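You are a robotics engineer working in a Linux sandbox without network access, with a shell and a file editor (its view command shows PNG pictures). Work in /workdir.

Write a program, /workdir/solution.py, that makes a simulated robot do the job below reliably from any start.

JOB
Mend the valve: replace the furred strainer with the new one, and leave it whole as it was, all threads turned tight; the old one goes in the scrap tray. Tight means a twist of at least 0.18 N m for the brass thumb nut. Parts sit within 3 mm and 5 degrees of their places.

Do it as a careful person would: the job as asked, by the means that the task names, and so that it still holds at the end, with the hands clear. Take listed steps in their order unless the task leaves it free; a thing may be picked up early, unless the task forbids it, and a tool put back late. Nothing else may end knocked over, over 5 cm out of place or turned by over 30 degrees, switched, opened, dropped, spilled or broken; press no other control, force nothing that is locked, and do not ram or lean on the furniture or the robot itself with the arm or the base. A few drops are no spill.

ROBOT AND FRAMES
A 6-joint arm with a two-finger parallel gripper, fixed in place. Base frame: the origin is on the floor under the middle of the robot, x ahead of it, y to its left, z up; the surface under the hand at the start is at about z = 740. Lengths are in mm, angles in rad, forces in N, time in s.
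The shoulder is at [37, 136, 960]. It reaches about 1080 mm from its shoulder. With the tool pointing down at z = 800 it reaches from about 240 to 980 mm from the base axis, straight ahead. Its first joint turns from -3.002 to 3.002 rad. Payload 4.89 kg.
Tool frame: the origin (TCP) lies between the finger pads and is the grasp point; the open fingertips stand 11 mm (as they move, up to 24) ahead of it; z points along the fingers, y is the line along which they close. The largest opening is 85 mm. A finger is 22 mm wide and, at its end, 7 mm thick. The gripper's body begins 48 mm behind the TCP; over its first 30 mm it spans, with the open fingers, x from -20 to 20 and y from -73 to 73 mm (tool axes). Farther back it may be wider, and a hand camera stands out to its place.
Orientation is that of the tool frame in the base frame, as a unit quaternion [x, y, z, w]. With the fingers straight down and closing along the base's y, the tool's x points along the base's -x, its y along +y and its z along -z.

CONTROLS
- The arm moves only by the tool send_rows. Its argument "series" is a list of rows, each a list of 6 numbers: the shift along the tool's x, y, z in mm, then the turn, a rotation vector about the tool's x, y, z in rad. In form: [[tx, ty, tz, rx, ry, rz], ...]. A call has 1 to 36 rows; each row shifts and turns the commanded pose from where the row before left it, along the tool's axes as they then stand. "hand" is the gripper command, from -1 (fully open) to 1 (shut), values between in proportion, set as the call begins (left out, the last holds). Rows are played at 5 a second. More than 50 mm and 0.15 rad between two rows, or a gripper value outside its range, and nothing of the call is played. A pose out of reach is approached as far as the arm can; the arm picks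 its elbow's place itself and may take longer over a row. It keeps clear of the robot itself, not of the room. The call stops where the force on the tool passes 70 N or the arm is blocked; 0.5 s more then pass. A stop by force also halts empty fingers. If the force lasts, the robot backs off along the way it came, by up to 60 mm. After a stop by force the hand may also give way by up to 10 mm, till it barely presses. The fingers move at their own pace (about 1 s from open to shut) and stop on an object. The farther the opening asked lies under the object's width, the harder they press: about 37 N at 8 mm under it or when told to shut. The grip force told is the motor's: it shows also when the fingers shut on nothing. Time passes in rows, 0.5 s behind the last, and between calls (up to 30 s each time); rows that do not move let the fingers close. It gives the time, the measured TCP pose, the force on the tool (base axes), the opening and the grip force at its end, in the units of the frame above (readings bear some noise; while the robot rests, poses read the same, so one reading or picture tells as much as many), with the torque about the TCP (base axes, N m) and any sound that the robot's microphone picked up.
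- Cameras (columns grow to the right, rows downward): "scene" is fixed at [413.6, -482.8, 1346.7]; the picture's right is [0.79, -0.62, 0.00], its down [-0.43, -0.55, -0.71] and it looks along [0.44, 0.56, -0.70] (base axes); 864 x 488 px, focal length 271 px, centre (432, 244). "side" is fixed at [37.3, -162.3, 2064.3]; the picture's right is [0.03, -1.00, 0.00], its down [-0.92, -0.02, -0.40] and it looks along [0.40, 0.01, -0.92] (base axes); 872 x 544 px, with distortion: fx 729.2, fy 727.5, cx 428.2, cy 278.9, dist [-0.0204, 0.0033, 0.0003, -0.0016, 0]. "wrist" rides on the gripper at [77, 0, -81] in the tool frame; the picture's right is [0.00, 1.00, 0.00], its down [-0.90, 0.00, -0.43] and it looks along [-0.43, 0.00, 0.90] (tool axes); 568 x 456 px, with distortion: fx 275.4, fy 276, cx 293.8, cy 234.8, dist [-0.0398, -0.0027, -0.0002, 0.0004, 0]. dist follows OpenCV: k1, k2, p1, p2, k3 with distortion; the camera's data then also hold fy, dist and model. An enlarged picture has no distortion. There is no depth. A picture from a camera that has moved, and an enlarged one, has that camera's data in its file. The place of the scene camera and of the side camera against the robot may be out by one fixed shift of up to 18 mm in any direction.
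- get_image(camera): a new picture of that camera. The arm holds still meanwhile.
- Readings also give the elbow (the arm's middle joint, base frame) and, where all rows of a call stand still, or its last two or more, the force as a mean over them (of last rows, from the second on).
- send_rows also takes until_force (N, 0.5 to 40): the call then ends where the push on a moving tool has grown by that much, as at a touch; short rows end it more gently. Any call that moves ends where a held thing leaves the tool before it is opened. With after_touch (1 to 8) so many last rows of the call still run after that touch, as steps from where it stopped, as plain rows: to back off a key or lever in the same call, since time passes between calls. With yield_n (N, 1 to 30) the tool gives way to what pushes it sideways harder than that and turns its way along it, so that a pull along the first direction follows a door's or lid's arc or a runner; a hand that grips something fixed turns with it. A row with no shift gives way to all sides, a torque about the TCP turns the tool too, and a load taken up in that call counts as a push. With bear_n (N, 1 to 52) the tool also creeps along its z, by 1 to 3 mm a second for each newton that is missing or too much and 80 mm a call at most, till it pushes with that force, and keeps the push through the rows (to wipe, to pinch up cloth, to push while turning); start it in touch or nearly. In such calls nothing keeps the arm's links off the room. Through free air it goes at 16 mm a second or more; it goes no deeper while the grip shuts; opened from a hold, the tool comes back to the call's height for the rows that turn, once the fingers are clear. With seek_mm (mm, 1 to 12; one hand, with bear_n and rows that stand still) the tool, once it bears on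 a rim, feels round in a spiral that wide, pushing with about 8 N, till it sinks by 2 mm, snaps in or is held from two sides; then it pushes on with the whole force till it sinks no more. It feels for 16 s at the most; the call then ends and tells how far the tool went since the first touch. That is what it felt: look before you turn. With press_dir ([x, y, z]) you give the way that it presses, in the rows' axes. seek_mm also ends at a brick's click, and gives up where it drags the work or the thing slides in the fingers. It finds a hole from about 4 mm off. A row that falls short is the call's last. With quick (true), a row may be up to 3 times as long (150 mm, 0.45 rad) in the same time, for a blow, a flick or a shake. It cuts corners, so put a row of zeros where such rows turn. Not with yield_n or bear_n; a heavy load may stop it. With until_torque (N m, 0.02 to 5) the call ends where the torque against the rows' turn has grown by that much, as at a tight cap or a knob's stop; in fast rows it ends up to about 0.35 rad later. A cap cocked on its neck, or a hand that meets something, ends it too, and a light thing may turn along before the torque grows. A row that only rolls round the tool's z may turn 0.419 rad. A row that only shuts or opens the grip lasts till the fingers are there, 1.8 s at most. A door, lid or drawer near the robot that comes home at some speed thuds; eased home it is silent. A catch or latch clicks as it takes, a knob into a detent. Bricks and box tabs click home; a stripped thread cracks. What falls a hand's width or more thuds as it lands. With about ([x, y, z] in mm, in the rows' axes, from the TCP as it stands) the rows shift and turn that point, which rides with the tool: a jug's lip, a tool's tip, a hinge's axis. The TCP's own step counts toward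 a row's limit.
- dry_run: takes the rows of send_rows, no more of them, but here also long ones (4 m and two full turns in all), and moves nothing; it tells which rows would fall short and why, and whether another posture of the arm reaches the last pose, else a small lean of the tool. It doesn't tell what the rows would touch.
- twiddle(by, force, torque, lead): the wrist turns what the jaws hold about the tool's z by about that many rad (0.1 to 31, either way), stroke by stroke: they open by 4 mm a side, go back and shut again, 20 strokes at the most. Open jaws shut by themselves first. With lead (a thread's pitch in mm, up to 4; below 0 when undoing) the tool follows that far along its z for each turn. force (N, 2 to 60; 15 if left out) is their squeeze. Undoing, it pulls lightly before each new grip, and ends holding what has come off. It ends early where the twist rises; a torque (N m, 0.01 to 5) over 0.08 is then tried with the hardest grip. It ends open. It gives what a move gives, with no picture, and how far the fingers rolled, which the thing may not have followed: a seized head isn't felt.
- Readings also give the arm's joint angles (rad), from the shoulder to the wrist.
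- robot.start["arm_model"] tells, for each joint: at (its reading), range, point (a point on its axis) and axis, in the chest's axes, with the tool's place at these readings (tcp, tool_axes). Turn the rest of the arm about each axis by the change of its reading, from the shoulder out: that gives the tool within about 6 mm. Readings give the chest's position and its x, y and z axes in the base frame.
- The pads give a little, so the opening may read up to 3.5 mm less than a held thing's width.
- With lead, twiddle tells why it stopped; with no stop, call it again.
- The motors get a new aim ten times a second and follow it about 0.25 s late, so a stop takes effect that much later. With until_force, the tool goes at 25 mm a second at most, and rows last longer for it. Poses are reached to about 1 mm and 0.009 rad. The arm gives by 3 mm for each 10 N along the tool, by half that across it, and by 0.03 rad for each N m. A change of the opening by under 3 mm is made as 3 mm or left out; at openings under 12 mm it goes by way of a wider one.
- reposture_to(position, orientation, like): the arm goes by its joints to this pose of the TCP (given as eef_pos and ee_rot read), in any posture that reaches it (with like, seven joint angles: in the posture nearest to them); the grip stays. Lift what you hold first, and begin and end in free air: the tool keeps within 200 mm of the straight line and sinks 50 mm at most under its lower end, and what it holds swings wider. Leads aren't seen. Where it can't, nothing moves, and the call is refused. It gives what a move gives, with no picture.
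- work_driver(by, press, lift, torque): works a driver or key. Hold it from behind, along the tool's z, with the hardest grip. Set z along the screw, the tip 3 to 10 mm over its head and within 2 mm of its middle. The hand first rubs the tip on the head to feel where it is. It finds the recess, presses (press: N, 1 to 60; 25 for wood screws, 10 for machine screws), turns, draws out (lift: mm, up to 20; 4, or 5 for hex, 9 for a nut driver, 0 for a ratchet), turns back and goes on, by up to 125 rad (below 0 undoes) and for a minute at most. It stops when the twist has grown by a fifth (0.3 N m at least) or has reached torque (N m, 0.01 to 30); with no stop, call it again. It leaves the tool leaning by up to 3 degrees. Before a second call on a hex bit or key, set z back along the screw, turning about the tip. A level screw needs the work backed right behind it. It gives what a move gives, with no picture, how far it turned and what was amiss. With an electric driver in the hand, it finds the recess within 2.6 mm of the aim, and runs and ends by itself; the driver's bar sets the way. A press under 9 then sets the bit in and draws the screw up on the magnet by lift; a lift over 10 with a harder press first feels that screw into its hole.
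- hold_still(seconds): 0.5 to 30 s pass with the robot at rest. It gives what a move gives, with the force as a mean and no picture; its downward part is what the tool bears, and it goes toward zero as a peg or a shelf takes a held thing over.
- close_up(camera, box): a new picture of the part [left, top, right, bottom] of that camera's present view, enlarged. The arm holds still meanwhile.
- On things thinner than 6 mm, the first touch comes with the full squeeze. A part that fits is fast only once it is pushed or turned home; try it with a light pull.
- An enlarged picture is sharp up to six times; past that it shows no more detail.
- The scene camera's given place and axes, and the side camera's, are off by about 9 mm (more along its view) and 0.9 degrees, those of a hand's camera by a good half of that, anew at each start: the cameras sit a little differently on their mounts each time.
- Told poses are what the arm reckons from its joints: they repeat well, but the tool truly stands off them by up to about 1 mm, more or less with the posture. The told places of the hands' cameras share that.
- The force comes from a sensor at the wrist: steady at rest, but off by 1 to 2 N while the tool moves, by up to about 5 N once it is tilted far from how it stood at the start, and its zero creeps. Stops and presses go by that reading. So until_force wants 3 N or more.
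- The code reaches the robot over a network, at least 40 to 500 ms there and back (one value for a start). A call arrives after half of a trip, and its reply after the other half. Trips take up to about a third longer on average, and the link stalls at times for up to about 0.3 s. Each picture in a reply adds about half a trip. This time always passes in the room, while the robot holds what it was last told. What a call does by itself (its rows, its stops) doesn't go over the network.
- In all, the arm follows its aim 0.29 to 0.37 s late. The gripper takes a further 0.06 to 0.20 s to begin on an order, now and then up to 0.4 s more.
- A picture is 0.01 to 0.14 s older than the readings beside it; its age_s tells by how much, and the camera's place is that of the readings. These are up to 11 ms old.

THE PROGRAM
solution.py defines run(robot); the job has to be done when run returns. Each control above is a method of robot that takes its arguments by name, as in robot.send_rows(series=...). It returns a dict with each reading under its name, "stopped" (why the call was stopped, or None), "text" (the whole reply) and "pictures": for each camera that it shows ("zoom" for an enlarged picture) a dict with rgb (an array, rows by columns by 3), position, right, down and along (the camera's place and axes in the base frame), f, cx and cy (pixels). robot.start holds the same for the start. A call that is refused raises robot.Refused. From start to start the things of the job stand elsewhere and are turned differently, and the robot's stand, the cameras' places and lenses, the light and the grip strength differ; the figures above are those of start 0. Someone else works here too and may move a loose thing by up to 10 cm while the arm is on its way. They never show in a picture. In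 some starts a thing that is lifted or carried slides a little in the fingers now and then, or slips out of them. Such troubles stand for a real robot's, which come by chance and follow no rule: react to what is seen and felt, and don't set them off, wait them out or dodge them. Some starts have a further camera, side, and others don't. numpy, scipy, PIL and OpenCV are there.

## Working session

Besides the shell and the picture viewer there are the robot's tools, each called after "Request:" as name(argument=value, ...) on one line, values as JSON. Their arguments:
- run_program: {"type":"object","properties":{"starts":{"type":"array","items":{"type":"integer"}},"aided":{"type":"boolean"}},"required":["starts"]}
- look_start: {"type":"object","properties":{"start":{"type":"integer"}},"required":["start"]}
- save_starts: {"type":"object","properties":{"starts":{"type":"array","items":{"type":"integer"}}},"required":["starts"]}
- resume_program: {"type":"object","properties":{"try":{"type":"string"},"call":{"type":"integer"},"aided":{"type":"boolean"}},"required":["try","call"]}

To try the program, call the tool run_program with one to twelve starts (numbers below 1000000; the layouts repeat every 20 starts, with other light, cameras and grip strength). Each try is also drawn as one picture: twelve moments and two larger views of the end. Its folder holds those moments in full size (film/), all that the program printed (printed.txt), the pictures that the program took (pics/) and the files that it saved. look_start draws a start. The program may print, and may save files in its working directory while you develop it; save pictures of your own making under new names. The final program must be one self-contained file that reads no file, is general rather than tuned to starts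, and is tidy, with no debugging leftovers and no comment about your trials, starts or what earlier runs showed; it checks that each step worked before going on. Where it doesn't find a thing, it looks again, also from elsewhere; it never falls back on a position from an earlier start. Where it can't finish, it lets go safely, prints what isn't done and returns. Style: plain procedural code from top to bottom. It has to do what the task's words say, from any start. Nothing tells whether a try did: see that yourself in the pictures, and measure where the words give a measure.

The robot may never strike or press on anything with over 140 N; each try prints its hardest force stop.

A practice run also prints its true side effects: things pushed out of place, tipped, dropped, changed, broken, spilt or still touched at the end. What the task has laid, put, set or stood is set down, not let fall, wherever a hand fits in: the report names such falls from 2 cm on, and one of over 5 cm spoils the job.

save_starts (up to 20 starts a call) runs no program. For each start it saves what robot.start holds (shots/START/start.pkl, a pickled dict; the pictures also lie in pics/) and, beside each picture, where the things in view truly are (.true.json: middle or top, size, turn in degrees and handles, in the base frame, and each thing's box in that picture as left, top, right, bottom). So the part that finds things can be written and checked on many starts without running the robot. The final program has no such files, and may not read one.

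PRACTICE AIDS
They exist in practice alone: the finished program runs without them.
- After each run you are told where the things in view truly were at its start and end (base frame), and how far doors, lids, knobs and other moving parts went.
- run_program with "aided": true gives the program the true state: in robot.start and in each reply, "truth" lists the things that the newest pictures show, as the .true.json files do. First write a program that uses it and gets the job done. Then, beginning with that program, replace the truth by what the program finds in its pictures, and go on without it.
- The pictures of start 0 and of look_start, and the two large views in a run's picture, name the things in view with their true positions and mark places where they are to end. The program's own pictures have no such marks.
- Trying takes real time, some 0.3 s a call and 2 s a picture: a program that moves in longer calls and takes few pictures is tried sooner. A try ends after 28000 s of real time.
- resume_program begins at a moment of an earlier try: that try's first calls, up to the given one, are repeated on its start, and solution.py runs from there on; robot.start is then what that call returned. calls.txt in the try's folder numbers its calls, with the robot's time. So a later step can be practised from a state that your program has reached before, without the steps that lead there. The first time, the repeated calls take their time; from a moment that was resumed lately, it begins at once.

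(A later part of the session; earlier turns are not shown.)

```bash
cd /workdir; wc -l dev/main.py; ls runs | tail -20; tail -60 runs/023_start104/log.txt
```

```text
1090 dev/main.py
015_start18
015_start21
015_start24
015_start25
015_start5
015_start8
015_start9
016_start16
017_start0
018_start0
019_start0
020_start0
021_start0
022_start0
023_start101
023_start102
023_start103
023_start104
023_start105
023_start106
[182 t=316] set_down True [ 685.6 -222.3  800.8] cpu=0.0
[188 t=325] fit_part    furred strainer [ 685.5  -221.84  752.26] [0. 0. 1.] 0.19 cpu=0.0
[188 t=325] measure furred strainer True [ 686.03 -222.87  752.68] truth [686.0, -223.0, 753.0] tilt 0 cpu=0.1
[191 t=330] tray_outline [ 685.98 -223.25  759.64] None cpu=0.0
[191 t=330] scrap furred strainer cpu=0.2
[196 t=338] fit_part    new strainer [688.   110.91 747.77] [0. 0. 1.] 0.2 cpu=0.0
[196 t=338] measure new strainer True [687.82 110.83 748.  ] truth [688.0, 110.0, 749.0] tilt 0 cpu=0.1
[197 t=338] plan_grip new strainer 0.0 0.0 cpu=0.4
[201 t=347] fit_pose    hover new strainer [0.13 0.19 0.  ] 0.11 truth [688.0, 110.0, 749.0] tilt 0 cpu=0.0
[205 t=353] pick new strainer True [ 0.52  0.   18.93] 38.9 34.1 truth [688.0, 110.0, 749.0] tilt 0 cpu=0.5
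[209 t=367] feel_down 871.0 [0.8, 0.3, 1.2] cpu=0.0
[209 t=367] lower_onto_stud new strainer True [659.4 -39.3 871. ] -0.6 truth [659.0, -39.0, 853.0] tilt 0 cpu=0.0
[211 t=371] put_on new strainer cpu=0.5
[217 t=380] fit_part    flow disc [591.38 216.92 743.87] [0. 0. 1.] 0.25 cpu=0.0
[217 t=380] measure flow disc True [591.01 216.78 744.21] truth [592.0, 216.0, 744.0] tilt 0 cpu=0.1
[218 t=380] plan_grip flow disc 0.0 0.0 cpu=0.3
[222 t=388] fit_pose    hover flow disc [-0.05  0.09  0.  ] 0.15 truth [592.0, 216.0, 744.0] tilt 0 cpu=0.0
[226 t=395] pick flow disc True [ 0.7  -0.   20.32] 34.9 34.7 truth [592.0, 217.0, 745.0] tilt 0 cpu=0.4
[230 t=409] feel_down 886.0 [0.7, -0.5, 1.4] cpu=0.0
[230 t=409] lower_onto_stud flow disc True [659.3 -39.4 886. ] -0.5 truth [659.0, -39.0, 867.0] tilt 0 cpu=0.0
[232 t=412] put_on flow disc cpu=0.4
[238 t=421] fit_part    bumper ring [ 507.55 -166.42  752.43] [0. 0. 1.] 0.15 cpu=0.0
[238 t=421] measure bumper ring True [ 507.01 -167.22  753.31] truth [508.0, -167.0, 754.0] tilt 0 cpu=0.1
[239 t=421] plan_grip bumper ring 0.0 0.0 cpu=0.4
[243 t=429] fit_pose    hover bumper ring [-58.1  -37.81   0.  ] 16.99 truth [438.0, -218.0, 754.0] tilt 0 cpu=0.0
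[243 t=429] pick bumper ring False None 70.9 0.0 truth [438.0, -218.0, 754.0] tilt 0 cpu=0.4
[249 t=437] fit_part    bumper ring [ 438.43 -217.13  752.5 ] [0. 0. 1.] 0.23 cpu=0.0
[253 t=443] fit_part    bumper ring [ 438.28 -216.89  753.11] [0. 0. 1.] 0.19 cpu=0.0
[253 t=443] measure bumper ring True [ 438.43 -217.13  752.5 ] truth [439.0, -218.0, 754.0] tilt 0 cpu=0.1
[253 t=443] measure bumper ring True [ 507.55 -166.42  752.43] truth [439.0, -218.0, 754.0] tilt 0 cpu=0.1
[254 t=443] plan_grip bumper ring 0.0 0.0 cpu=0.4
[258 t=448] fit_pose    hover bumper ring [ 0.26 -0.16  0.  ] 0.06 truth [439.0, -218.0, 754.0] tilt 0 cpu=0.0
[262 t=454] pick bumper ring True [-0.08 -0.   15.59] 58.7 30.7 truth [439.0, -218.0, 754.0] tilt 0 cpu=0.4
[266 t=469] feel_down 873.1 [0.9, 0.5, 1.0] cpu=0.0
[266 t=469] lower_onto_stud bumper ring True [659.4 -39.9 873.1] 0.4 truth [660.0, -40.0, 858.0] tilt 1 cpu=0.0
[268 t=472] put_on bumper ring cpu=1.0
[274 t=482] fit_part    spray face [519.52  97.53 744.04] [0. 0. 1.] 0.26 cpu=0.0
[274 t=482] measure spray face True [519.01  96.78 743.79] truth [520.0, 97.0, 745.0] tilt 0 cpu=0.1
[275 t=482] plan_grip spray face 0.0 0.0 cpu=0.3
[279 t=490] fit_pose    hover spray face [0.23 0.02 0.  ] 0.14 truth [520.0, 97.0, 745.0] tilt 0 cpu=0.0
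[283 t=496] pick spray face True [-0.25 -0.   17.46] 50.4 34.4 truth [520.0, 97.0, 745.0] tilt 0 cpu=0.4
[287 t=508] feel_down 893.0 [0.5, 0.6, 1.9] cpu=0.0
[287 t=508] lower_onto_stud spray face True [658.5 -39.1 893. ] -0.1 truth [659.0, -39.0, 876.0] tilt 0 cpu=0.0
[289 t=511] put_on spray face cpu=0.5
[295 t=520] fit_part    thumb nut [495.42 -35.17 745.97] [0. 0. 1.] 0.19 cpu=0.0
[295 t=520] measure thumb nut True [495.01 -35.22 747.15] truth [496.0, -36.0, 747.0] tilt 0 cpu=0.1
[296 t=520] plan_grip thumb nut 0.0 0.0 cpu=0.4
[300 t=528] fit_pose    hover thumb nut [0.5  0.06 0.  ] 0.17 truth [496.0, -36.0, 747.0] tilt 0 cpu=0.0
[304 t=534] pick thumb nut True [-0.23  0.   19.03] 26.6 31.5 truth [496.0, -35.0, 748.0] tilt 0 cpu=0.4
[306 t=537]    !! send_rows {} stopped in row 15: the held thing left the tool; the commanded pose is now the measured one thud [626.2, -38.2, 950.0] [-0.5, 0.7, 0.0] 16.6
[306 t=541] lower_onto_stud thumb nut False [626.2 -38.2 950. ] None truth [621.0, 203.0, 755.0] tilt 87 cpu=0.0
[308 t=543]    !! send_rows {} None thud, thud, thud [569.5, -43.0, 949.6] [0.3, 1.0, 0.4] 85.3
[311 t=551] measure thumb nut False [626.2  -38.2  749.64] truth [1041.0, 967.0, 14.0] tilt 90 cpu=0.1
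[315 t=556] measure thumb nut False [659.01 -39.22 888.14] truth [1041.0, 967.0, 14.0] tilt 90 cpu=0.1
[318 t=560] part_candidates thumb nut [] cpu=0.0
[320 t=563] part_candidates thumb nut [] cpu=0.0
[322 t=566] part_candidates thumb nut [] cpu=0.0
[324 t=569] part_candidates thumb nut [] cpu=0.0
[326 t=572] part_candidates thumb nut [] cpu=0.0
[328 t=575] part_candidates thumb nut [] cpu=0.0
```

```bash
cd /workdir; sed -n 1,420p dev/main.py
```

```text
"""Mend the spray valve: strip it, swap the strainer, build it up again and tighten the nut.

Lengths are in mm and angles in rad. The hand's attitude is given as a yaw about the vertical
(the heading in which the hand camera looks) and a tilt about the line along which the jaws close.
"""
from itertools import combinations, product
from types import SimpleNamespace as Record

import cv2
import numpy as np
from scipy.optimize import least_squares
from scipy.spatial import KDTree
from scipy.spatial.transform import Rotation

NUT, FACE, RING, DISC = "thumb nut", "spray face", "bumper ring", "flow disc"
OLD, NEW = "furred strainer", "new strainer"

# Colours as bounds on hue, saturation and brightness, with the table top as white.
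BRASS = (33, 58, 0.35, 1.0, 0.15, 3.0)
YELLOW = (36, 60, 0.40, 1.0, 0.15, 3.0)
BROWN = (16, 38, 0.28, 0.75, 0.15, 1.3)
GREEN = (112, 165, 0.32, 1.0, 0.10, 3.0)
BLUE = (205, 238, 0.40, 1.0, 0.10, 3.0)
SLATE = (200, 250, 0.06, 0.24, 0.45, 1.5)
RED = (-12, 12, 0.50, 1.0, 0.15, 3.0)

# seat: height of the part's underside over the table when it is on the valve.
# hold: height of the fingertips over that underside. rims: (radius, height over the middle).
PARTS = {
    NUT: Record(width=27, height=15, seat=141, hold=1.5, colour=BRASS,
                rims=[(13.5, 7.5), (13.5, -3.5), (9, -7.5)]),
    FACE: Record(width=52, height=10, seat=131, hold=1.5, colour=SLATE, rims=[(26, 5), (26, -4)]),
    RING: Record(width=59, height=27, seat=104, hold=10, colour=BLUE, rims=[(29.5, 13.5), (29.5, -13.5)]),
    DISC: Record(width=36, height=9, seat=122, hold=1.5, colour=GREEN, rims=[(18, 4.5), (18, -4.5)]),
    OLD: Record(width=40, height=18, seat=104, hold=5, colour=BROWN, rims=[(20, 9), (20, -9)]),
    NEW: Record(width=40, height=18, seat=104, hold=5, colour=YELLOW, rims=[(20, 9), (20, -9)]),
}
EDGE_LOSS = 0.4                 # rounded edges make an outline this much smaller than its part
NOZZLE_RADII = (17.0, 21.5)     # the two circles of nozzles in the spray face
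FACE_TOP, STUD_TOP, NUT_TOP = 141, 153.5, 156
THREAD_TURN, PITCH = 40.0, 1.0  # the nut's travel on the stud, as an angle, and its lead
TIGHT, TIGHT_AIM = 0.21, 0.28   # twist in N m: the least accepted (0.18 and a margin) and the aim
TRAY_WIDTH, TRAY_CORNER, TRAY_FLOOR, TRAY_RIM = 120, 11, 4, 20
CARD_WIDTH, CARD_HEIGHT = 420, 270

# The hand as boxes in the tool frame: x from, x to, half width in y, z from, z to.
HAND_BOXES = [(-20, 20, 76, -100, -22), (-39, 39, 39, -184, -100), (-55, -30, 16, -125, -84),
              (38, 100, 16, -132, -85)]
WRIST_RADIUS, WRIST_Z = 160, -184
MAX_YAW, MAX_TILT = 2.8, 0.8
TRAVEL, ABOVE_CARD, OVERVIEW = 210, 330, 370  # heights of the TCP over the table
HOVER = 45                      # the hand stops this far short of a grip for a last look
JAW_SLACK = 12
TRIES = 12

UP = np.array([0.0, 0.0, 1.0])
STILL = [0, 0, 0, 0, 0, 0]
DIRECTIONS = np.array([[np.cos(a), np.sin(a)] for a in np.linspace(0, 2 * np.pi, 32, endpoint=False)])

world = Record()


class Unfinished(Exception):
    """The job cannot be carried on."""


# ---------------------------------------------------------------- geometry

def heading(yaw):
    return np.array([np.cos(yaw), np.sin(yaw), 0.0])


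def at_height(point, height):
    return np.array([point[0], point[1], world.table + height])


def flat_distance(a, b):
    return np.linalg.norm(np.asarray(a)[..., :2] - np.asarray(b)[..., :2], axis=-1)


def circle(centre, axis, radius, count=48):
    first = np.cross(axis, [0.6, 0.8, 0] if abs(axis[2]) > 0.7 else UP)
    first /= np.linalg.norm(first)
    angles = np.linspace(0, 2 * np.pi, count, endpoint=False)[:, None]
    return centre + radius * (np.cos(angles) * first + np.sin(angles) * np.cross(axis, first))


def rim_points(name, centre, axis):
    return np.vstack([circle(centre + axis * z, axis, radius) for radius, z in PARTS[name].rims])


def attitude(yaw, tilt=0.0):
    """The tool's axes, as columns, with the fingers down."""
    return (Rotation.from_euler("z", yaw).as_matrix() @ np.diag([-1.0, 1.0, -1.0])
            @ Rotation.from_euler("y", tilt).as_matrix())


def easy_yaw(point):
    """The yaw that leaves the last joint in the middle of its range at this place."""
    return np.arctan2(point[1], point[0]) - np.arcsin(160 / max(np.hypot(point[0], point[1]), 300))


def fingertip(opening):
    """How far the fingertips stand ahead of the TCP; they swing on 57 mm links."""
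    return np.sqrt(57 ** 2 - (opening / 2 - 5.2) ** 2) - 32.3


# ---------------------------------------------------------------- obstacles

def fixtures():
    """Points on the valve's body and stud and on the leaflet."""
    levels = [(42, z) for z in range(8, 100, 10)] + [(30, 104)] + [(5, z) for z in range(112, 160, 8)]
    return np.vstack([circle(at_height(world.valve, z), UP, r, 24) for r, z in levels] + [world.card])


def obstacles(skip):
    """Points on everything known, but for the part named."""
    parts = [rim_points(name, *place) for name, place in world.places.items() if name != skip]
    return np.vstack([fixtures(), *parts, world.tray + 4 * UP, world.tray - 8 * UP])


def clearance(points, position, axes, opening):
    """The least distance between the points and the hand in this pose; below zero where they overlap."""
    x, y, z = ((points - position) @ axes).T
    fingers = [(-11, 11, opening / 2 + 8, 5, 24), (-13, 13, opening / 2 + 14, -22, 5)]
    gaps = [np.hypot(np.maximum(np.hypot(x, y) - WRIST_RADIUS, 0), np.maximum(z - WRIST_Z, 0))]
    for x0, x1, half, z0, z1 in HAND_BOXES + fingers:
        outside = np.array([np.maximum(x0 - x, x - x1), abs(y) - half, np.maximum(z0 - z, z - z1)])
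        gaps.append(np.linalg.norm(np.maximum(outside, 0), axis=0) + np.minimum(outside.max(axis=0), 0))
    return np.min(gaps, initial=1000)


def sight_gap(points, eye, target):
    """How closely the line of sight passes the points."""
    line = target - eye
    share = np.clip((points - eye) @ line / (line @ line), 0, 1)
    return np.linalg.norm(points - eye - share[:, None] * line, axis=1).min(initial=1000)


# ---------------------------------------------------------------- moving

def tool_pose():
    return np.array(world.reading["eef_pos"], float), Rotation.from_quat(world.reading["ee_rot"]).as_matrix()


def yaw_and_tilt():
    position, axes = tool_pose()
    middle = easy_yaw(position)
    yaw = np.arctan2(-axes[0, 1], axes[1, 1])
    return middle + (yaw - middle + np.pi) % (2 * np.pi) - np.pi, np.arcsin(axes[2, 0])


def send(rows, **options):
    """Play rows and notice a lost part. Returns why the call stopped, or None."""
    world.reading = world.robot.send_rows(series=np.array(rows, float).tolist(), **options)
    if world.held and world.reading["opening"] < PARTS[world.held.name].width - 4:
        world.places[world.held.name] = (at_height(tool_pose()[0], 10), UP)
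        world.held = None
    return world.reading["stopped"]


def rows_through(poses, step, turn=0.12):
    """Rows along straight lines through poses, each a place, a yaw and a tilt."""
    position, axes = tool_pose()
    last = np.r_[position, yaw_and_tilt()]
    rows = []
    for pose in poses:
        change = np.array(pose) - last
        count = int(max(np.linalg.norm(change[:3]) / step, np.linalg.norm(change[3:]) / turn)) + 1
        for _ in range(count):
            last = last + change / count
            following = attitude(*last[3:])
            rows.append([*(change[:3] @ axes / count), *Rotation.from_matrix(axes.T @ following).as_rotvec()])
            axes = following
    return rows


def move(goal, yaw, tilt=0.0, step=35, **options):
    """Go straight to a pose and settle there. Returns whether the hand arrived."""
    rows = rows_through([[*goal, yaw, tilt]], step) + [STILL]
    for first in range(0, len(rows), 36):
        if send(rows[first:first + 36], **options):
            return False
    return np.linalg.norm(tool_pose()[0] - goal) < 4


def rise(height=TRAVEL):
    position = tool_pose()[0]
    if position[2] < world.table + height - 5:
        move(at_height(position, height), *yaw_and_tilt(), step=20)


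def route(goal, yaw, tilt):
    """The poses up, across and down to a goal; over the leaflet if that is in the way."""
    position, angles = tool_pose()[0], yaw_and_tilt()
    height = max(TRAVEL, goal[2] - world.table)
    way = np.linspace([*at_height(position, height), *angles], [*at_height(goal, height), yaw, tilt], 12)
    if min(clearance(world.card, pose[:3], attitude(*pose[3:]), 85) for pose in way) < 12:
        height = max(height, ABOVE_CARD)
    poses = [[*at_height(goal, height), yaw, tilt]]
    if position[2] < world.table + min(height, ABOVE_CARD) - 5:
        poses.insert(0, [*at_height(position, min(height, ABOVE_CARD)), *angles])
    if goal[2] < world.table + height - 1:
        poses.append([*goal, yaw, tilt])
    return poses


def reachable(goal, yaw, tilt, onward):
    """Whether the arm can follow the route to a goal and go on from there by a shift."""
    rows = rows_through(route(goal, yaw, tilt) + [[*(goal + onward), yaw, tilt]], 150, 0.5)
    return "would fall short" not in world.robot.dry_run(series=np.array(rows).tolist())


def travel(goal, yaw, tilt=0.0):
    """Follow the route to a goal, gently with a load. Returns whether the hand arrived with its load."""
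    load, arrived = world.held, False
    for pose in route(goal, yaw, tilt):
        arrived = move(np.array(pose[:3]), *pose[3:], step=18 if load else 30)
        if world.held is not load or world.reading["stopped"]:
            return False
    return arrived


def feel_down(distance, force, step=2.0):
    """Lower the hand until it touches something. Returns the height of the TCP, or None without a touch."""
    count = min(int(distance / step) + 1, 36)
    shift = -UP @ tool_pose()[1] * distance / count
    stopped = send([[*shift, 0, 0, 0]] * count, until_force=force)
    return tool_pose()[0][2] if stopped else None


def set_jaws(opening):
    send([STILL], hand=float(np.clip(1 - 2 * opening / 85, -1, 1)))


def squeeze(name):
    """Shut on a part. Returns whether the jaws stopped at its width."""
    set_jaws(PARTS[name].width - 10)
    send([STILL])
    return abs(world.reading["opening"] - PARTS[name].width + 0.7) < 2.8


def let_go():
    """Open gently and draw the fingers back from the part."""
    world.held = None
    send([STILL] * 3, hand=float(max(1 - 2 * (world.reading["opening"] + 14) / 85, -1)))
    send([[0, 0, -8, 0, 0, 0]] * 4)


# ---------------------------------------------------------------- pictures

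def make_view(picture):
    """A picture freed of distortion and colour cast, with its camera."""
    rgb, f = picture["rgb"], float(picture["f"])
    if picture.get("dist") is not None:
        lens = np.array([[f, 0, picture["cx"]], [0, picture["fy"], picture["cy"]], [0, 0, 1.0]])
        pinhole = lens.copy()
        pinhole[1, 1] = f
        rgb = cv2.undistort(rgb, lens, np.array(picture["dist"], float), None, pinhole)
    image = cv2.GaussianBlur(rgb.astype(np.float32), (0, 0), 0.8)
    pale = image[::4, ::4].reshape(-1, 3)
    pale = pale[pale.max(axis=1) <= 1.5 * pale.min(axis=1)]
    image /= np.median(pale[pale.sum(axis=1) >= np.percentile(pale.sum(axis=1), 40)], axis=0)
    return Record(grey=image.mean(axis=2), hsv=cv2.cvtColor(image, cv2.COLOR_RGB2HSV), f=f,
                  middle=np.array([picture["cx"], picture["cy"]]), eye=np.array(picture["position"], float),
                  axes=np.array([picture["right"], picture["down"], picture["along"]], float))


def remounted(view, mount):
    """The view with its camera shifted and turned by the six numbers of the mount's error."""
    return Record(**{**vars(view), "eye": view.eye + mount[:3] @ view.axes,
                     "axes": Rotation.from_rotvec(mount[3:6]).as_matrix() @ view.axes})


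def project(view, points):
    local = (points - view.eye) @ view.axes.T
    return view.middle + view.f * local[..., :2] / np.maximum(local[..., 2:], 1)


def rays(view, pixels):
    pixels = np.asarray(pixels, float)
    return np.concatenate([(pixels - view.middle) / view.f, np.ones_like(pixels[..., :1])], axis=-1) @ view.axes


def on_level(view, pixels, z):
    directions = rays(view, pixels)
    return view.eye + directions * (z - view.eye[2]) / np.minimum(directions[..., 2:], -0.01)


def mm_per_pixel(view, point):
    return (point - view.eye) @ view.axes[2] / view.f


def triangulate(first, first_pixels, second, second_pixels):
    """Where pairs of rays meet, and by how much they miss each other."""
    a, b = rays(first, first_pixels), rays(second, second_pixels)
    normal = np.cross(a, b)
    scaled = normal / np.maximum((normal ** 2).sum(axis=-1, keepdims=True), 1e-12)
    base = second.eye - first.eye
    on_a = first.eye + a * (np.cross(base, b) * scaled).sum(axis=-1, keepdims=True)
    on_b = second.eye + b * (np.cross(base, a) * scaled).sum(axis=-1, keepdims=True)
    return (on_a + on_b) / 2, np.linalg.norm(on_a - on_b, axis=-1)


def level_grid(centre, half, cell):
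    steps = np.arange(-half, half + cell / 2, cell)
    x, y = np.meshgrid(centre[0] + steps, centre[1] + steps)
    return np.dstack([x, y, np.full_like(x, centre[2])])


def sample(view, image, grid):
    return cv2.remap(image, project(view, grid).astype(np.float32), None, cv2.INTER_LINEAR)


def look(point=None, half=0):
    """A view from the hand camera: all of it, or enlarged to so many mm about a point."""
    if point is None:
        return remounted(make_view(world.robot.get_image(camera="wrist")["pictures"]["wrist"]), world.mount)
    position, axes = tool_pose()
    camera, local = world.camera, (point - position) @ axes
    height, width = camera.grey.shape
    reach = np.clip(half / mm_per_pixel(camera, local), 45, height / 2 - 1) * np.array([width / height, 1])
    middle = np.clip(project(camera, local), reach, [width, height] - reach)
    box = [int(edge) for edge in (*(middle - reach), *(middle + reach))]
    return remounted(make_view(world.robot.close_up(camera="wrist", box=box)["pictures"]["zoom"]), world.mount)


def viewpoint(point, yaw, height=TRAVEL):
    """Where the TCP has to be for the hand camera to look straight at a point."""
    camera = world.camera
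    depth = world.table + height - camera.eye[2] - point[2]
    return at_height(point - heading(yaw) * max(-depth * camera.axes[2, 0] / camera.axes[2, 2] - camera.eye[0], 0),
                     height)


def disc_kernel(size):
    return cv2.getStructuringElement(cv2.MORPH_ELLIPSE, (int(size) // 2 * 2 + 1,) * 2)


def colour_mask(view, colour):
    hue, saturation, value = cv2.split(view.hsv)
    return (((hue - colour[0]) % 360 < colour[1] - colour[0]) & (saturation > colour[2])
            & (saturation <= colour[3]) & (value > colour[4]) & (value < colour[5])).astype(np.uint8)


def blobs(view, colour, near, smallest, largest):
    """Convex outlines of patches of a colour whose size in mm, at the level of a point, is within bounds.

    Those nearest to the point come first."""
    scale = max(mm_per_pixel(view, near), 0.05)
    mask = cv2.morphologyEx(colour_mask(view, colour), cv2.MORPH_OPEN, disc_kernel(1.2 / scale))
    mask = cv2.morphologyEx(mask, cv2.MORPH_CLOSE, disc_kernel(2.5 / scale))
    found = []
    for contour in cv2.findContours(mask, cv2.RETR_LIST, cv2.CHAIN_APPROX_SIMPLE)[0]:
        hull = cv2.convexHull(contour)
        pixel = np.array(cv2.minEnclosingCircle(hull)[0])
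        point = on_level(view, pixel, near[2])
        size = 2 * np.sqrt(cv2.contourArea(hull) / np.pi) * mm_per_pixel(view, point)
        if smallest < size < largest and cv2.contourArea(contour, oriented=True) < 0:
            whole = hull.min() > 1 and np.all(hull.max(axis=0) < np.array(mask.shape[::-1]) - 2)
            found.append(Record(view=view, hull=hull[:, 0].astype(float), pixel=pixel, point=point, whole=whole))
    return sorted(found, key=lambda blob: flat_distance(blob.point, near))


def outline_misses(points, seen):
    """By how many mm each outline reaches beyond a model's points, in every direction."""
    return np.concatenate([
        ((blob.hull @ DIRECTIONS.T).max(axis=0) - (project(blob.view, points) @ DIRECTIONS.T).max(axis=0))
        * mm_per_pixel(blob.view, points.mean(axis=0)) for blob in seen])


# ---------------------------------------------------------------- finding the valve

def valve_candidates(views):
    """Places within reach where a blue ring carries something of brass, the likeliest first."""
    found = []
    for view in views:
        brass = colour_mask(view, BRASS).astype(np.float32)
        ahead = on_level(view, view.middle, world.table + 120)
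        for blob in blobs(view, BLUE, ahead, 20, 110):
            nut = level_grid(on_level(view, blob.pixel, world.table + 122) + 28 * UP, 30, 2)
            if 300 < flat_distance(blob.point, np.zeros(2)) < 1000 and sample(view, brass, nut).mean() > 0.02:
                found.append(at_height(blob.point, FACE_TOP))
    found.sort(key=lambda point, every=np.array(found): -np.sum(flat_distance(every, point) < 60))
    return [point for i, point in enumerate(found) if all(flat_distance(point, other) > 40 for other in found[:i])]


def nozzles(view, near, half):
    """The spray face's nozzles: their pixels, the radius of the circle of each, and the face's middle."""
    cell = 0.25
    grid = level_grid(near, half, cell)
    grey = sample(view, view.grey, grid)
    around = cv2.morphologyEx(cv2.GaussianBlur(grey, (0, 0), 1), cv2.MORPH_CLOSE, disc_kernel(4 / cell))
    _, _, stats, middles = cv2.connectedComponentsWithStats((grey < 0.72 * around).astype(np.uint8))
    width, height, area = (stats[:, 2:5] * [cell, cell, cell ** 2]).T
    round_spots = (area > 1.2) & (area < 8) & (abs(np.log(width / height)) < 0.35) & (area > 0.62 * width * height)
    spots = grid[0, 0, :2] + middles[round_spots] * cell
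    if len(spots) < 20:
        return None
    close = flat_distance(spots[:, None], spots) < 50
    spots = spots[close[close.sum(axis=1).argmax()]]
    inner, outer = NOZZLE_RADII

    def radii(fit):
        return np.where(flat_distance(spots, fit) / fit[2] > (inner + outer) / 2, outer, inner)

    def misses(fit):
        return flat_distance(spots, fit) / fit[2] - radii(fit)

    fit = least_squares(lambda fit: flat_distance(spots, fit) - 19.7 * fit[2], [*np.median(spots, axis=0), 1],
                        loss="cauchy", f_scale=3).x
    fit = least_squares(misses, fit, loss="cauchy", f_scale=0.7).x
    good = abs(misses(fit)) < 0.6
    if good.sum() < 20 or not 0.75 < fit[2] < 1.3:
        return None
    return Record(view=view, pixels=project(view, np.c_[spots, np.full(len(spots), near[2])][good]),
                  radii=radii(fit)[good], centre=view.eye + ([*fit[:2], near[2]] - view.eye) / fit[2])


def confirm_valve(candidates):
```

```bash
cd /workdir; sed -n 420,780p dev/main.py
```

```text
def confirm_valve(candidates):
    """Look closely at each candidate from high up. Returns the middle of the spray face, or None."""
    for point in candidates[:4]:
        yaw = easy_yaw(point)
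        travel(viewpoint(point, yaw, OVERVIEW), yaw)
        seen = nozzles(look(point, 95), point, 90)
        if seen:
            return seen.centre
    return None


def find_valve():
    face = confirm_valve(valve_candidates([make_view(picture) for picture in world.robot.start["pictures"].values()]))
    for bearing in (0, -0.6, 0.6, -1.2, 1.2):
        if face is None:
            travel(at_height(500 * heading(bearing), OVERVIEW + 40), bearing)
            face = confirm_valve(valve_candidates([look()]))
    if face is None:
        raise Unfinished("the valve was not found")
    world.valve, world.table = face, face[2] - FACE_TOP


def solve_mount(sightings):
    """Fit the hand camera's error and the valve's axis to several sightings of the nozzles."""
    def misses(fit):
        rings = [flat_distance(on_level(remounted(seen.view, fit), seen.pixels, world.table + FACE_TOP), fit[6:])
                 - seen.radii for seen in sightings]
        return np.r_[np.concatenate(rings), fit[:3] / 100, fit[3:6] * 2]

    solution = least_squares(misses, np.r_[np.zeros(6), world.valve[:2]], loss="soft_l1", f_scale=0.2)
    if np.median(abs(solution.fun)) > 0.3:
        raise Unfinished("the views of the valve do not agree")
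    world.mount, world.valve = solution.x[:6], at_height(solution.x[6:], FACE_TOP)


def calibrate():
    """Measure the valve's axis and the hand camera's mount from all sides, and the height by touch."""
    middle = easy_yaw(world.valve)
    sightings = []
    for turn, height, aside in ((0, 320, 60), (1.6, 260, -30), (2.0, 205, 0), (0, 200, 0), (-2.0, 205, 0),
                                (-1.6, 290, 30), (0, 250, -40)):
        yaw = middle + turn
        move(at_height(world.valve + aside * heading(yaw + np.pi / 2), height), yaw)
        sightings.append(nozzles(look(world.valve, 50), world.valve, 48))
    sightings = [seen for seen in sightings if seen]
    if len(sightings) < 4:
        raise Unfinished("the spray face could not be measured")
    solve_mount(sightings)
    set_jaws(0)
    move(at_height(world.valve, NUT_TOP + fingertip(0) + 18), middle)
    touch = feel_down(36, 4, step=1)
    if touch is None:
        raise Unfinished("the nut was not felt on the valve")
    world.table = touch - fingertip(0) - NUT_TOP
    rise()
    set_jaws(85)
    solve_mount(sightings)
    for name in (NUT, FACE, RING, DISC, OLD):
        world.places[name] = seated_place(name)


def seated_place(name):
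    return at_height(world.valve, PARTS[name].seat + PARTS[name].height / 2), UP


# ---------------------------------------------------------------- the surroundings

def overview(stations):
    """Wide views from high up; a station is (forward, left) from the valve and the hand's tilt."""
    yaw = easy_yaw(world.valve)
    bearing = np.arctan2(world.valve[1], world.valve[0])
    views = []
    for forward, left, tilt in stations:
        point = world.valve + forward * heading(bearing) + left * heading(bearing + np.pi / 2)
        travel(at_height(point, OVERVIEW), yaw, tilt)
        views.append(look())
    return views


def find_card(views):
    """Points covering the leaflet, the leaning plane on which the print seen in several views lies."""
    sift = cv2.SIFT_create(contrastThreshold=0.02)
    features = [(view, *sift.detectAndCompute(np.clip(view.grey * 190, 0, 255).astype(np.uint8), None))
                for view in views]
    points = [np.zeros((0, 3))]
    for (first, keys_a, marks_a), (second, keys_b, marks_b) in combinations(features, 2):
        if min(len(keys_a), len(keys_b)) > 2:
            matches = [a for a, b in cv2.BFMatcher().knnMatch(marks_a, marks_b, k=2) if a.distance < 0.8 * b.distance]
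            met, gap = triangulate(first, np.reshape([keys_a[m.queryIdx].pt for m in matches], (-1, 2)),
                                   second, np.reshape([keys_b[m.trainIdx].pt for m in matches], (-1, 2)))
            points.append(met[gap < 3])
    points = np.vstack(points)
    height, away = points[:, 2] - world.table, flat_distance(points, world.valve)
    points = points[(height > 12) & (height < CARD_HEIGHT + 20) & (away > 70) & (away < 600)]
    best = points[:0]
    for a, b, c in np.random.default_rng(0).choice(points, (1500, 3)) if len(points) else []:
        normal = np.cross(b - a, c - a)
        normal /= np.linalg.norm(normal) + 1e-9
        on_plane = points[abs((points - a) @ normal) < 4]
        if 0.3 < abs(normal[2]) < 0.8 and len(on_plane) > len(best):
            best = on_plane
    if len(best) < 20:
        return points[:0]
    middle = best.mean(axis=0)
    normal = np.linalg.svd(best - middle, full_matrices=False)[2][2]
    across = np.cross(normal, UP) / np.hypot(normal[0], normal[1])
    upward = np.cross(across, normal)
    offsets = np.sort((best - middle) @ across)
    left, right = min(offsets[-3] - CARD_WIDTH, offsets[2]), max(offsets[2] + CARD_WIDTH, offsets[-3])
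    return np.array([middle + across * side + upward * (world.table + z - middle[2]) / upward[2]
                     for side in np.arange(left, right + 12, 12) for z in range(0, CARD_HEIGHT + 1, 10)])


def tray_rim(x, y, yaw):
    """Points round the tray's rim, a square with rounded corners."""
    diagonal = (TRAY_WIDTH / 2 - TRAY_CORNER) * np.sqrt(2)
    corners = [diagonal * heading(side + np.pi / 4) + TRAY_CORNER * heading(side + bend)
               for side in yaw + np.arange(4) * np.pi / 2 for bend in (0, np.pi / 4, np.pi / 2)]
    sides = [np.linspace(a, b, int(np.linalg.norm(b - a) / 5) + 1, endpoint=False)
             for a, b in zip(corners, np.roll(corners, -1, axis=0))]
    return at_height([x, y], TRAY_RIM) + np.vstack(sides)


def tray_outline(views):
    """The rim of the red tray, from the view that fits it best, or None."""
    def misses(fit, blob):
        rim = tray_rim(*fit)
        return outline_misses(np.vstack([rim, rim - UP * (TRAY_RIM - 2)]), [blob]) + mm_per_pixel(blob.view, rim[0])

    fits = []
    for view in views:
        for blob in blobs(view, RED, on_level(view, view.middle, world.table + TRAY_RIM), 100, 200):
            middle, _, angle = cv2.minAreaRect(on_level(view, blob.hull, world.table + TRAY_RIM)[:, :2].astype(np.float32))
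            if flat_distance(middle, world.valve) < 600:
                fits.append(least_squares(misses, [*middle, np.radians(angle)], loss="soft_l1", args=(blob,)))
    best = min(fits, key=lambda fit: fit.cost, default=None)
    return tray_rim(*best.x) if best and np.mean(abs(best.fun)) < 3 else None


def find_tray():
    """Look at the tray where it was last seen, and else all round."""
    near = at_height(world.tray.mean(axis=0) if len(world.tray) else world.valve, TRAY_RIM)
    yaw = easy_yaw(near)
    travel(viewpoint(near, yaw, TRAVEL + 60), yaw)
    outline = tray_outline([look()])
    for left in (-250, 250, 0):
        if outline is None:
            outline = tray_outline(overview([(-160, left, 0)]))
    if outline is None:
        raise Unfinished("the scrap tray was not found")
    world.tray = outline


def map_table(views):
    """For a grid of places round the valve, how far the bare table reaches about each."""
    cell = 4
    grid = level_grid(at_height(world.valve, 0), 440, cell)
    votes = np.zeros(grid.shape[:2])
    for view in views:
        rough = cv2.blur(abs(view.grey - cv2.blur(view.grey, (7, 7))), (5, 5))
        bare = (view.hsv[..., 1] < 0.12) & (view.grey > 0.6) & (rough < 0.025)
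        votes += sample(view, bare.astype(np.float32), grid) > 0.9
    room = cv2.distanceTransform(np.pad(votes >= 2, 1).astype(np.uint8), cv2.DIST_L2, 5)[1:-1, 1:-1] * cell
    world.spots = grid[::3, ::3][room[::3, ::3] > 55]
    world.room = room[::3, ::3][room[::3, ::3] > 55]


def survey():
    """Find the leaflet, the tray, the bare table and the new strainer."""
    views = overview([(-170, 130, 0.15), (-80, 110, -0.35), (-80, 0, -0.35), (-80, -110, -0.35), (-170, -130, 0.15),
                      (-190, 0, 0.15)])
    world.card = find_card(views)
    map_table(views)
    outline = tray_outline(views)
    if outline is None:
        find_tray()
    else:
        world.tray = outline
    world.places[NEW] = (at_height(world.valve, 10), UP)
    if not any(measure(NEW, point) for point in part_candidates(NEW, views)):
        search(NEW)


def free_spots(name):
    """Places on the bare table at which to set a part down: near the valve but clear of everything, best first."""
    others = np.array([place[0] for other, place in world.places.items() if other != name] + world.blocked)
    gap = flat_distance(world.spots[:, None], others).min(axis=1)
    from_valve = flat_distance(world.spots, world.valve)
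    from_base = flat_distance(world.spots, np.zeros(2))
    room = np.minimum(world.room, KDTree(np.vstack([world.card, world.tray])[:, :2]).query(world.spots[:, :2])[0])
    cost = (from_valve + 0.5 * np.maximum(from_base - flat_distance(world.valve, np.zeros(2)), 0)
            + 2 * np.maximum(470 - from_base, 0) + 2 * np.maximum(120 - room, 0) + 2 * np.maximum(130 - gap, 0))
    usable = (gap > 80) & (from_valve > 120) & (room > 55)
    return world.spots[usable][np.argsort(cost[usable])]


# ---------------------------------------------------------------- finding a part

def part_blobs(name, view, near):
    part = PARTS[name]
    return blobs(view, part.colour, near, 0.6 * np.sqrt(part.width * part.height), 1.8 * part.width)


def part_candidates(name, views):
    """Places on the table where something of the part's colour and size shows, nearest to its last place first."""
    last = at_height(world.places[name][0], PARTS[name].height / 2)
    found = [blob.point for view in views for blob in part_blobs(name, view, last)
             if flat_distance(blob.point, world.valve) < 520 and sight_gap(world.card, view.eye, blob.point) > 9
             and sight_gap(np.array([place[0] for other, place in world.places.items() if other != name]),
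                           view.eye, blob.point) > 14]
    found.sort(key=lambda point: flat_distance(point, last))
    return [point for i, point in enumerate(found) if all(flat_distance(point, other) > 50 for other in found[:i])][:4]


def fit_pose(name, seen, centre, axis, free):
    """Fit a part to its outlines, which may be a little swollen or shrunk.

    Free are 2 (x and y), 3 (and z) or 5 (and the axis) numbers of the pose."""
    sideways = circle(np.zeros(3), axis, 1, 4)[:2]

    def pose(fit):
        fit = np.r_[fit[1:], np.zeros(5 - free)]
        turned = axis + fit[3:] @ sideways
        return centre + fit[:3], turned / np.linalg.norm(turned)

    def misses(fit):
        return np.r_[outline_misses(rim_points(name, *pose(fit)), seen) + EDGE_LOSS - fit[0], 2 * fit[0]]

    solution = least_squares(misses, np.zeros(free + 1), loss="soft_l1", f_scale=0.3, max_nfev=40)
    return Record(place=pose(solution.x), error=np.mean(abs(solution.fun)) + max(abs(solution.x[0]) - 0.7, 0))


def fit_part(name, seen, centre):
    """The pose that explains two outlines: standing if that will do, else leaning any way."""
    best = fit_pose(name, seen, centre, UP, 3)
    if name == NUT and best.place[0][2] < world.table + PARTS[NUT].height / 2 - 2:
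        best = fit_pose(name, seen, centre, -UP, 3)
    if best.error > 0.35:
        axes = [UP] + [heading(yaw) * np.sin(lean) + UP * np.cos(lean)
                       for yaw in np.arange(0, 6, np.pi / 3) for lean in (0.7, 1.5)]
        leaning = min((fit_pose(name, seen, centre, axis, 5) for axis in axes), key=lambda fit: fit.error)
        if leaning.error < 0.6 * best.error:
            best = leaning
    return best


def viewing_yaws(name, point):
    """Two well-separated yaws from which nothing hides the point."""
    points = obstacles(name)
    points = points[(points[:, 2] > point[2] + 10) & (flat_distance(points, point) > 12)]
    middle, now = easy_yaw(point), yaw_and_tilt()[0]
    merit = {}
    for turn in np.arange(-2.6, 2.7, 0.2):
        eye = viewpoint(point, middle + turn) + attitude(middle + turn) @ world.camera.eye
        merit[turn] = min(sight_gap(points, eye, point), PARTS[name].width / 2 + 20) - abs(turn)
    pair = max((pair for pair in combinations(merit, 2) if 1.7 < pair[1] - pair[0] < 3.7),
               key=lambda pair: merit[pair[0]] + merit[pair[1]])
    return sorted((middle + turn for turn in pair), key=lambda yaw: abs(yaw - now))


def measure(name, near, centred=False):
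    """Look for a part about a point from two sides and note its pose. Returns whether it was there."""
    seen = []
    for yaw in viewing_yaws(name, near):
        travel(viewpoint(near, yaw), yaw)
        seen.append([blob for blob in part_blobs(name, look(near, 125), near) if blob.whole][:3])
    fits = []
    for first, second in product(*seen):
        centre, gap = triangulate(first.view, first.pixel, second.view, second.pixel)
        if gap < 8 and -8 < centre[2] - world.table < 190:
            fits.append(fit_part(name, [first, second], centre))
    best = min(fits, key=lambda fit: fit.error, default=None)
    if best is None or best.error > 0.9:
        return False
    world.places[name] = best.place
    if not centred and np.linalg.norm(best.place[0] - near) > 30:
        return measure(name, best.place[0], centred=True)
    return True


def search(name):
    """Look for a part all over the work place."""
    for station in ((-150, 0, 0), (-100, 200, 0), (-100, -200, 0), (-250, 0, 0.3), (-20, 120, 0), (-20, -120, 0)):
        if any(measure(name, point) for point in part_candidates(name, overview([station]))):
            return
    raise Unfinished(f"the {name} was not found")


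def locate(name):
    """Find a part anew: at its last place, on the valve or anywhere."""
    set_jaws(85)
    last = world.places[name][0]
    if measure(name, last):
        return
    if flat_distance(last, world.valve) > 100 or not measure(name, seated_place(name)[0]):
        search(name)


def lean(name, axis, upward=UP):
    """The angle by which a part's axis leans from a direction. Only the nut has a right way up."""
    cosine = np.clip(axis @ upward, -1, 1)
    return np.arccos(cosine if name == NUT else abs(cosine))


def stands_on_table(name):
    centre, axis = world.places[name]
    return lean(name, axis) < 0.1 and abs(centre[2] - world.table - PARTS[name].height / 2) < 2.5


def is_seated(name):
    centre, axis = world.places[name]
    return lean(name, axis) < 0.1 and np.linalg.norm(centre - seated_place(name)[0]) < 3.5


def on_stud(name):
    centre = world.places[name][0]
    return flat_distance(centre, world.valve) < 25 and centre[2] > world.table + 100


# ---------------------------------------------------------------- picking up and setting down

def grip_position(name, centre, axis, axes):
    """The TCP's place for holding a part with the fingertips just short of its lower face."""
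    part = PARTS[name]
    forward = axes[:, 2]
    lower = axis * np.sign(axis @ forward)
    slant = lower @ axes[:, 0]
    tips = centre + lower * (part.height / 2 - part.hold) - axes[:, 0] * 11 * np.clip(slant / 0.55, -1, 1)
    too_low = world.table + 1 - (tips[2] - 11 * abs(axes[2, 0]))
    return tips - forward * (fingertip(part.width) + max(too_low, 0) / -forward[2])


def plan_grip(name):
    """The yaw and tilt at which the hand best takes a part: clear of everything, and square to it if possible."""
    centre, axis = world.places[name]
    middle = easy_yaw(centre)
    if on_stud(name) and abs(axis[2]) > 0.995:
        return middle, 0.0
    turns = np.linspace(-MAX_YAW, MAX_YAW, 57)
    turns = turns[abs(np.cos(turns + middle) * axis[1] - np.sin(turns + middle) * axis[0]) < 0.12]
    points = obstacles(name)
    points = points[flat_distance(points, centre) < 380]
    options = []
    for turn, tilt in product(turns, np.linspace(-MAX_TILT, MAX_TILT, 9)):
        axes = attitude(middle + turn, tilt)
        position = grip_position(name, centre, axis, axes)
        hover = position - HOVER * axes[:, 2]
        gap = min(clearance(points, point, axes, PARTS[name].width + JAW_SLACK)
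                  for point in (position, hover, hover + 40 * UP, hover + 80 * UP))
        merit = (4 * min(gap, 5) + 0.25 * min(gap, 25) - 0.8 * abs(turn) - 10 * lean(name, axis, -axes[:, 2])
                 - 20 * abs(axis @ axes[:, 1]))
        options.append((merit, hover, middle + turn, tilt, axes[:, 2]))
    failed = []
    for _, hover, yaw, tilt, forward in sorted(options, key=lambda option: -option[0]):
        if all(np.linalg.norm(forward - other) > 0.15 for other in failed):
            if reachable(hover, yaw, tilt, HOVER * forward):
                return yaw, tilt
            failed.append(forward)
    raise Unfinished(f"the {name} lies out of reach")
```

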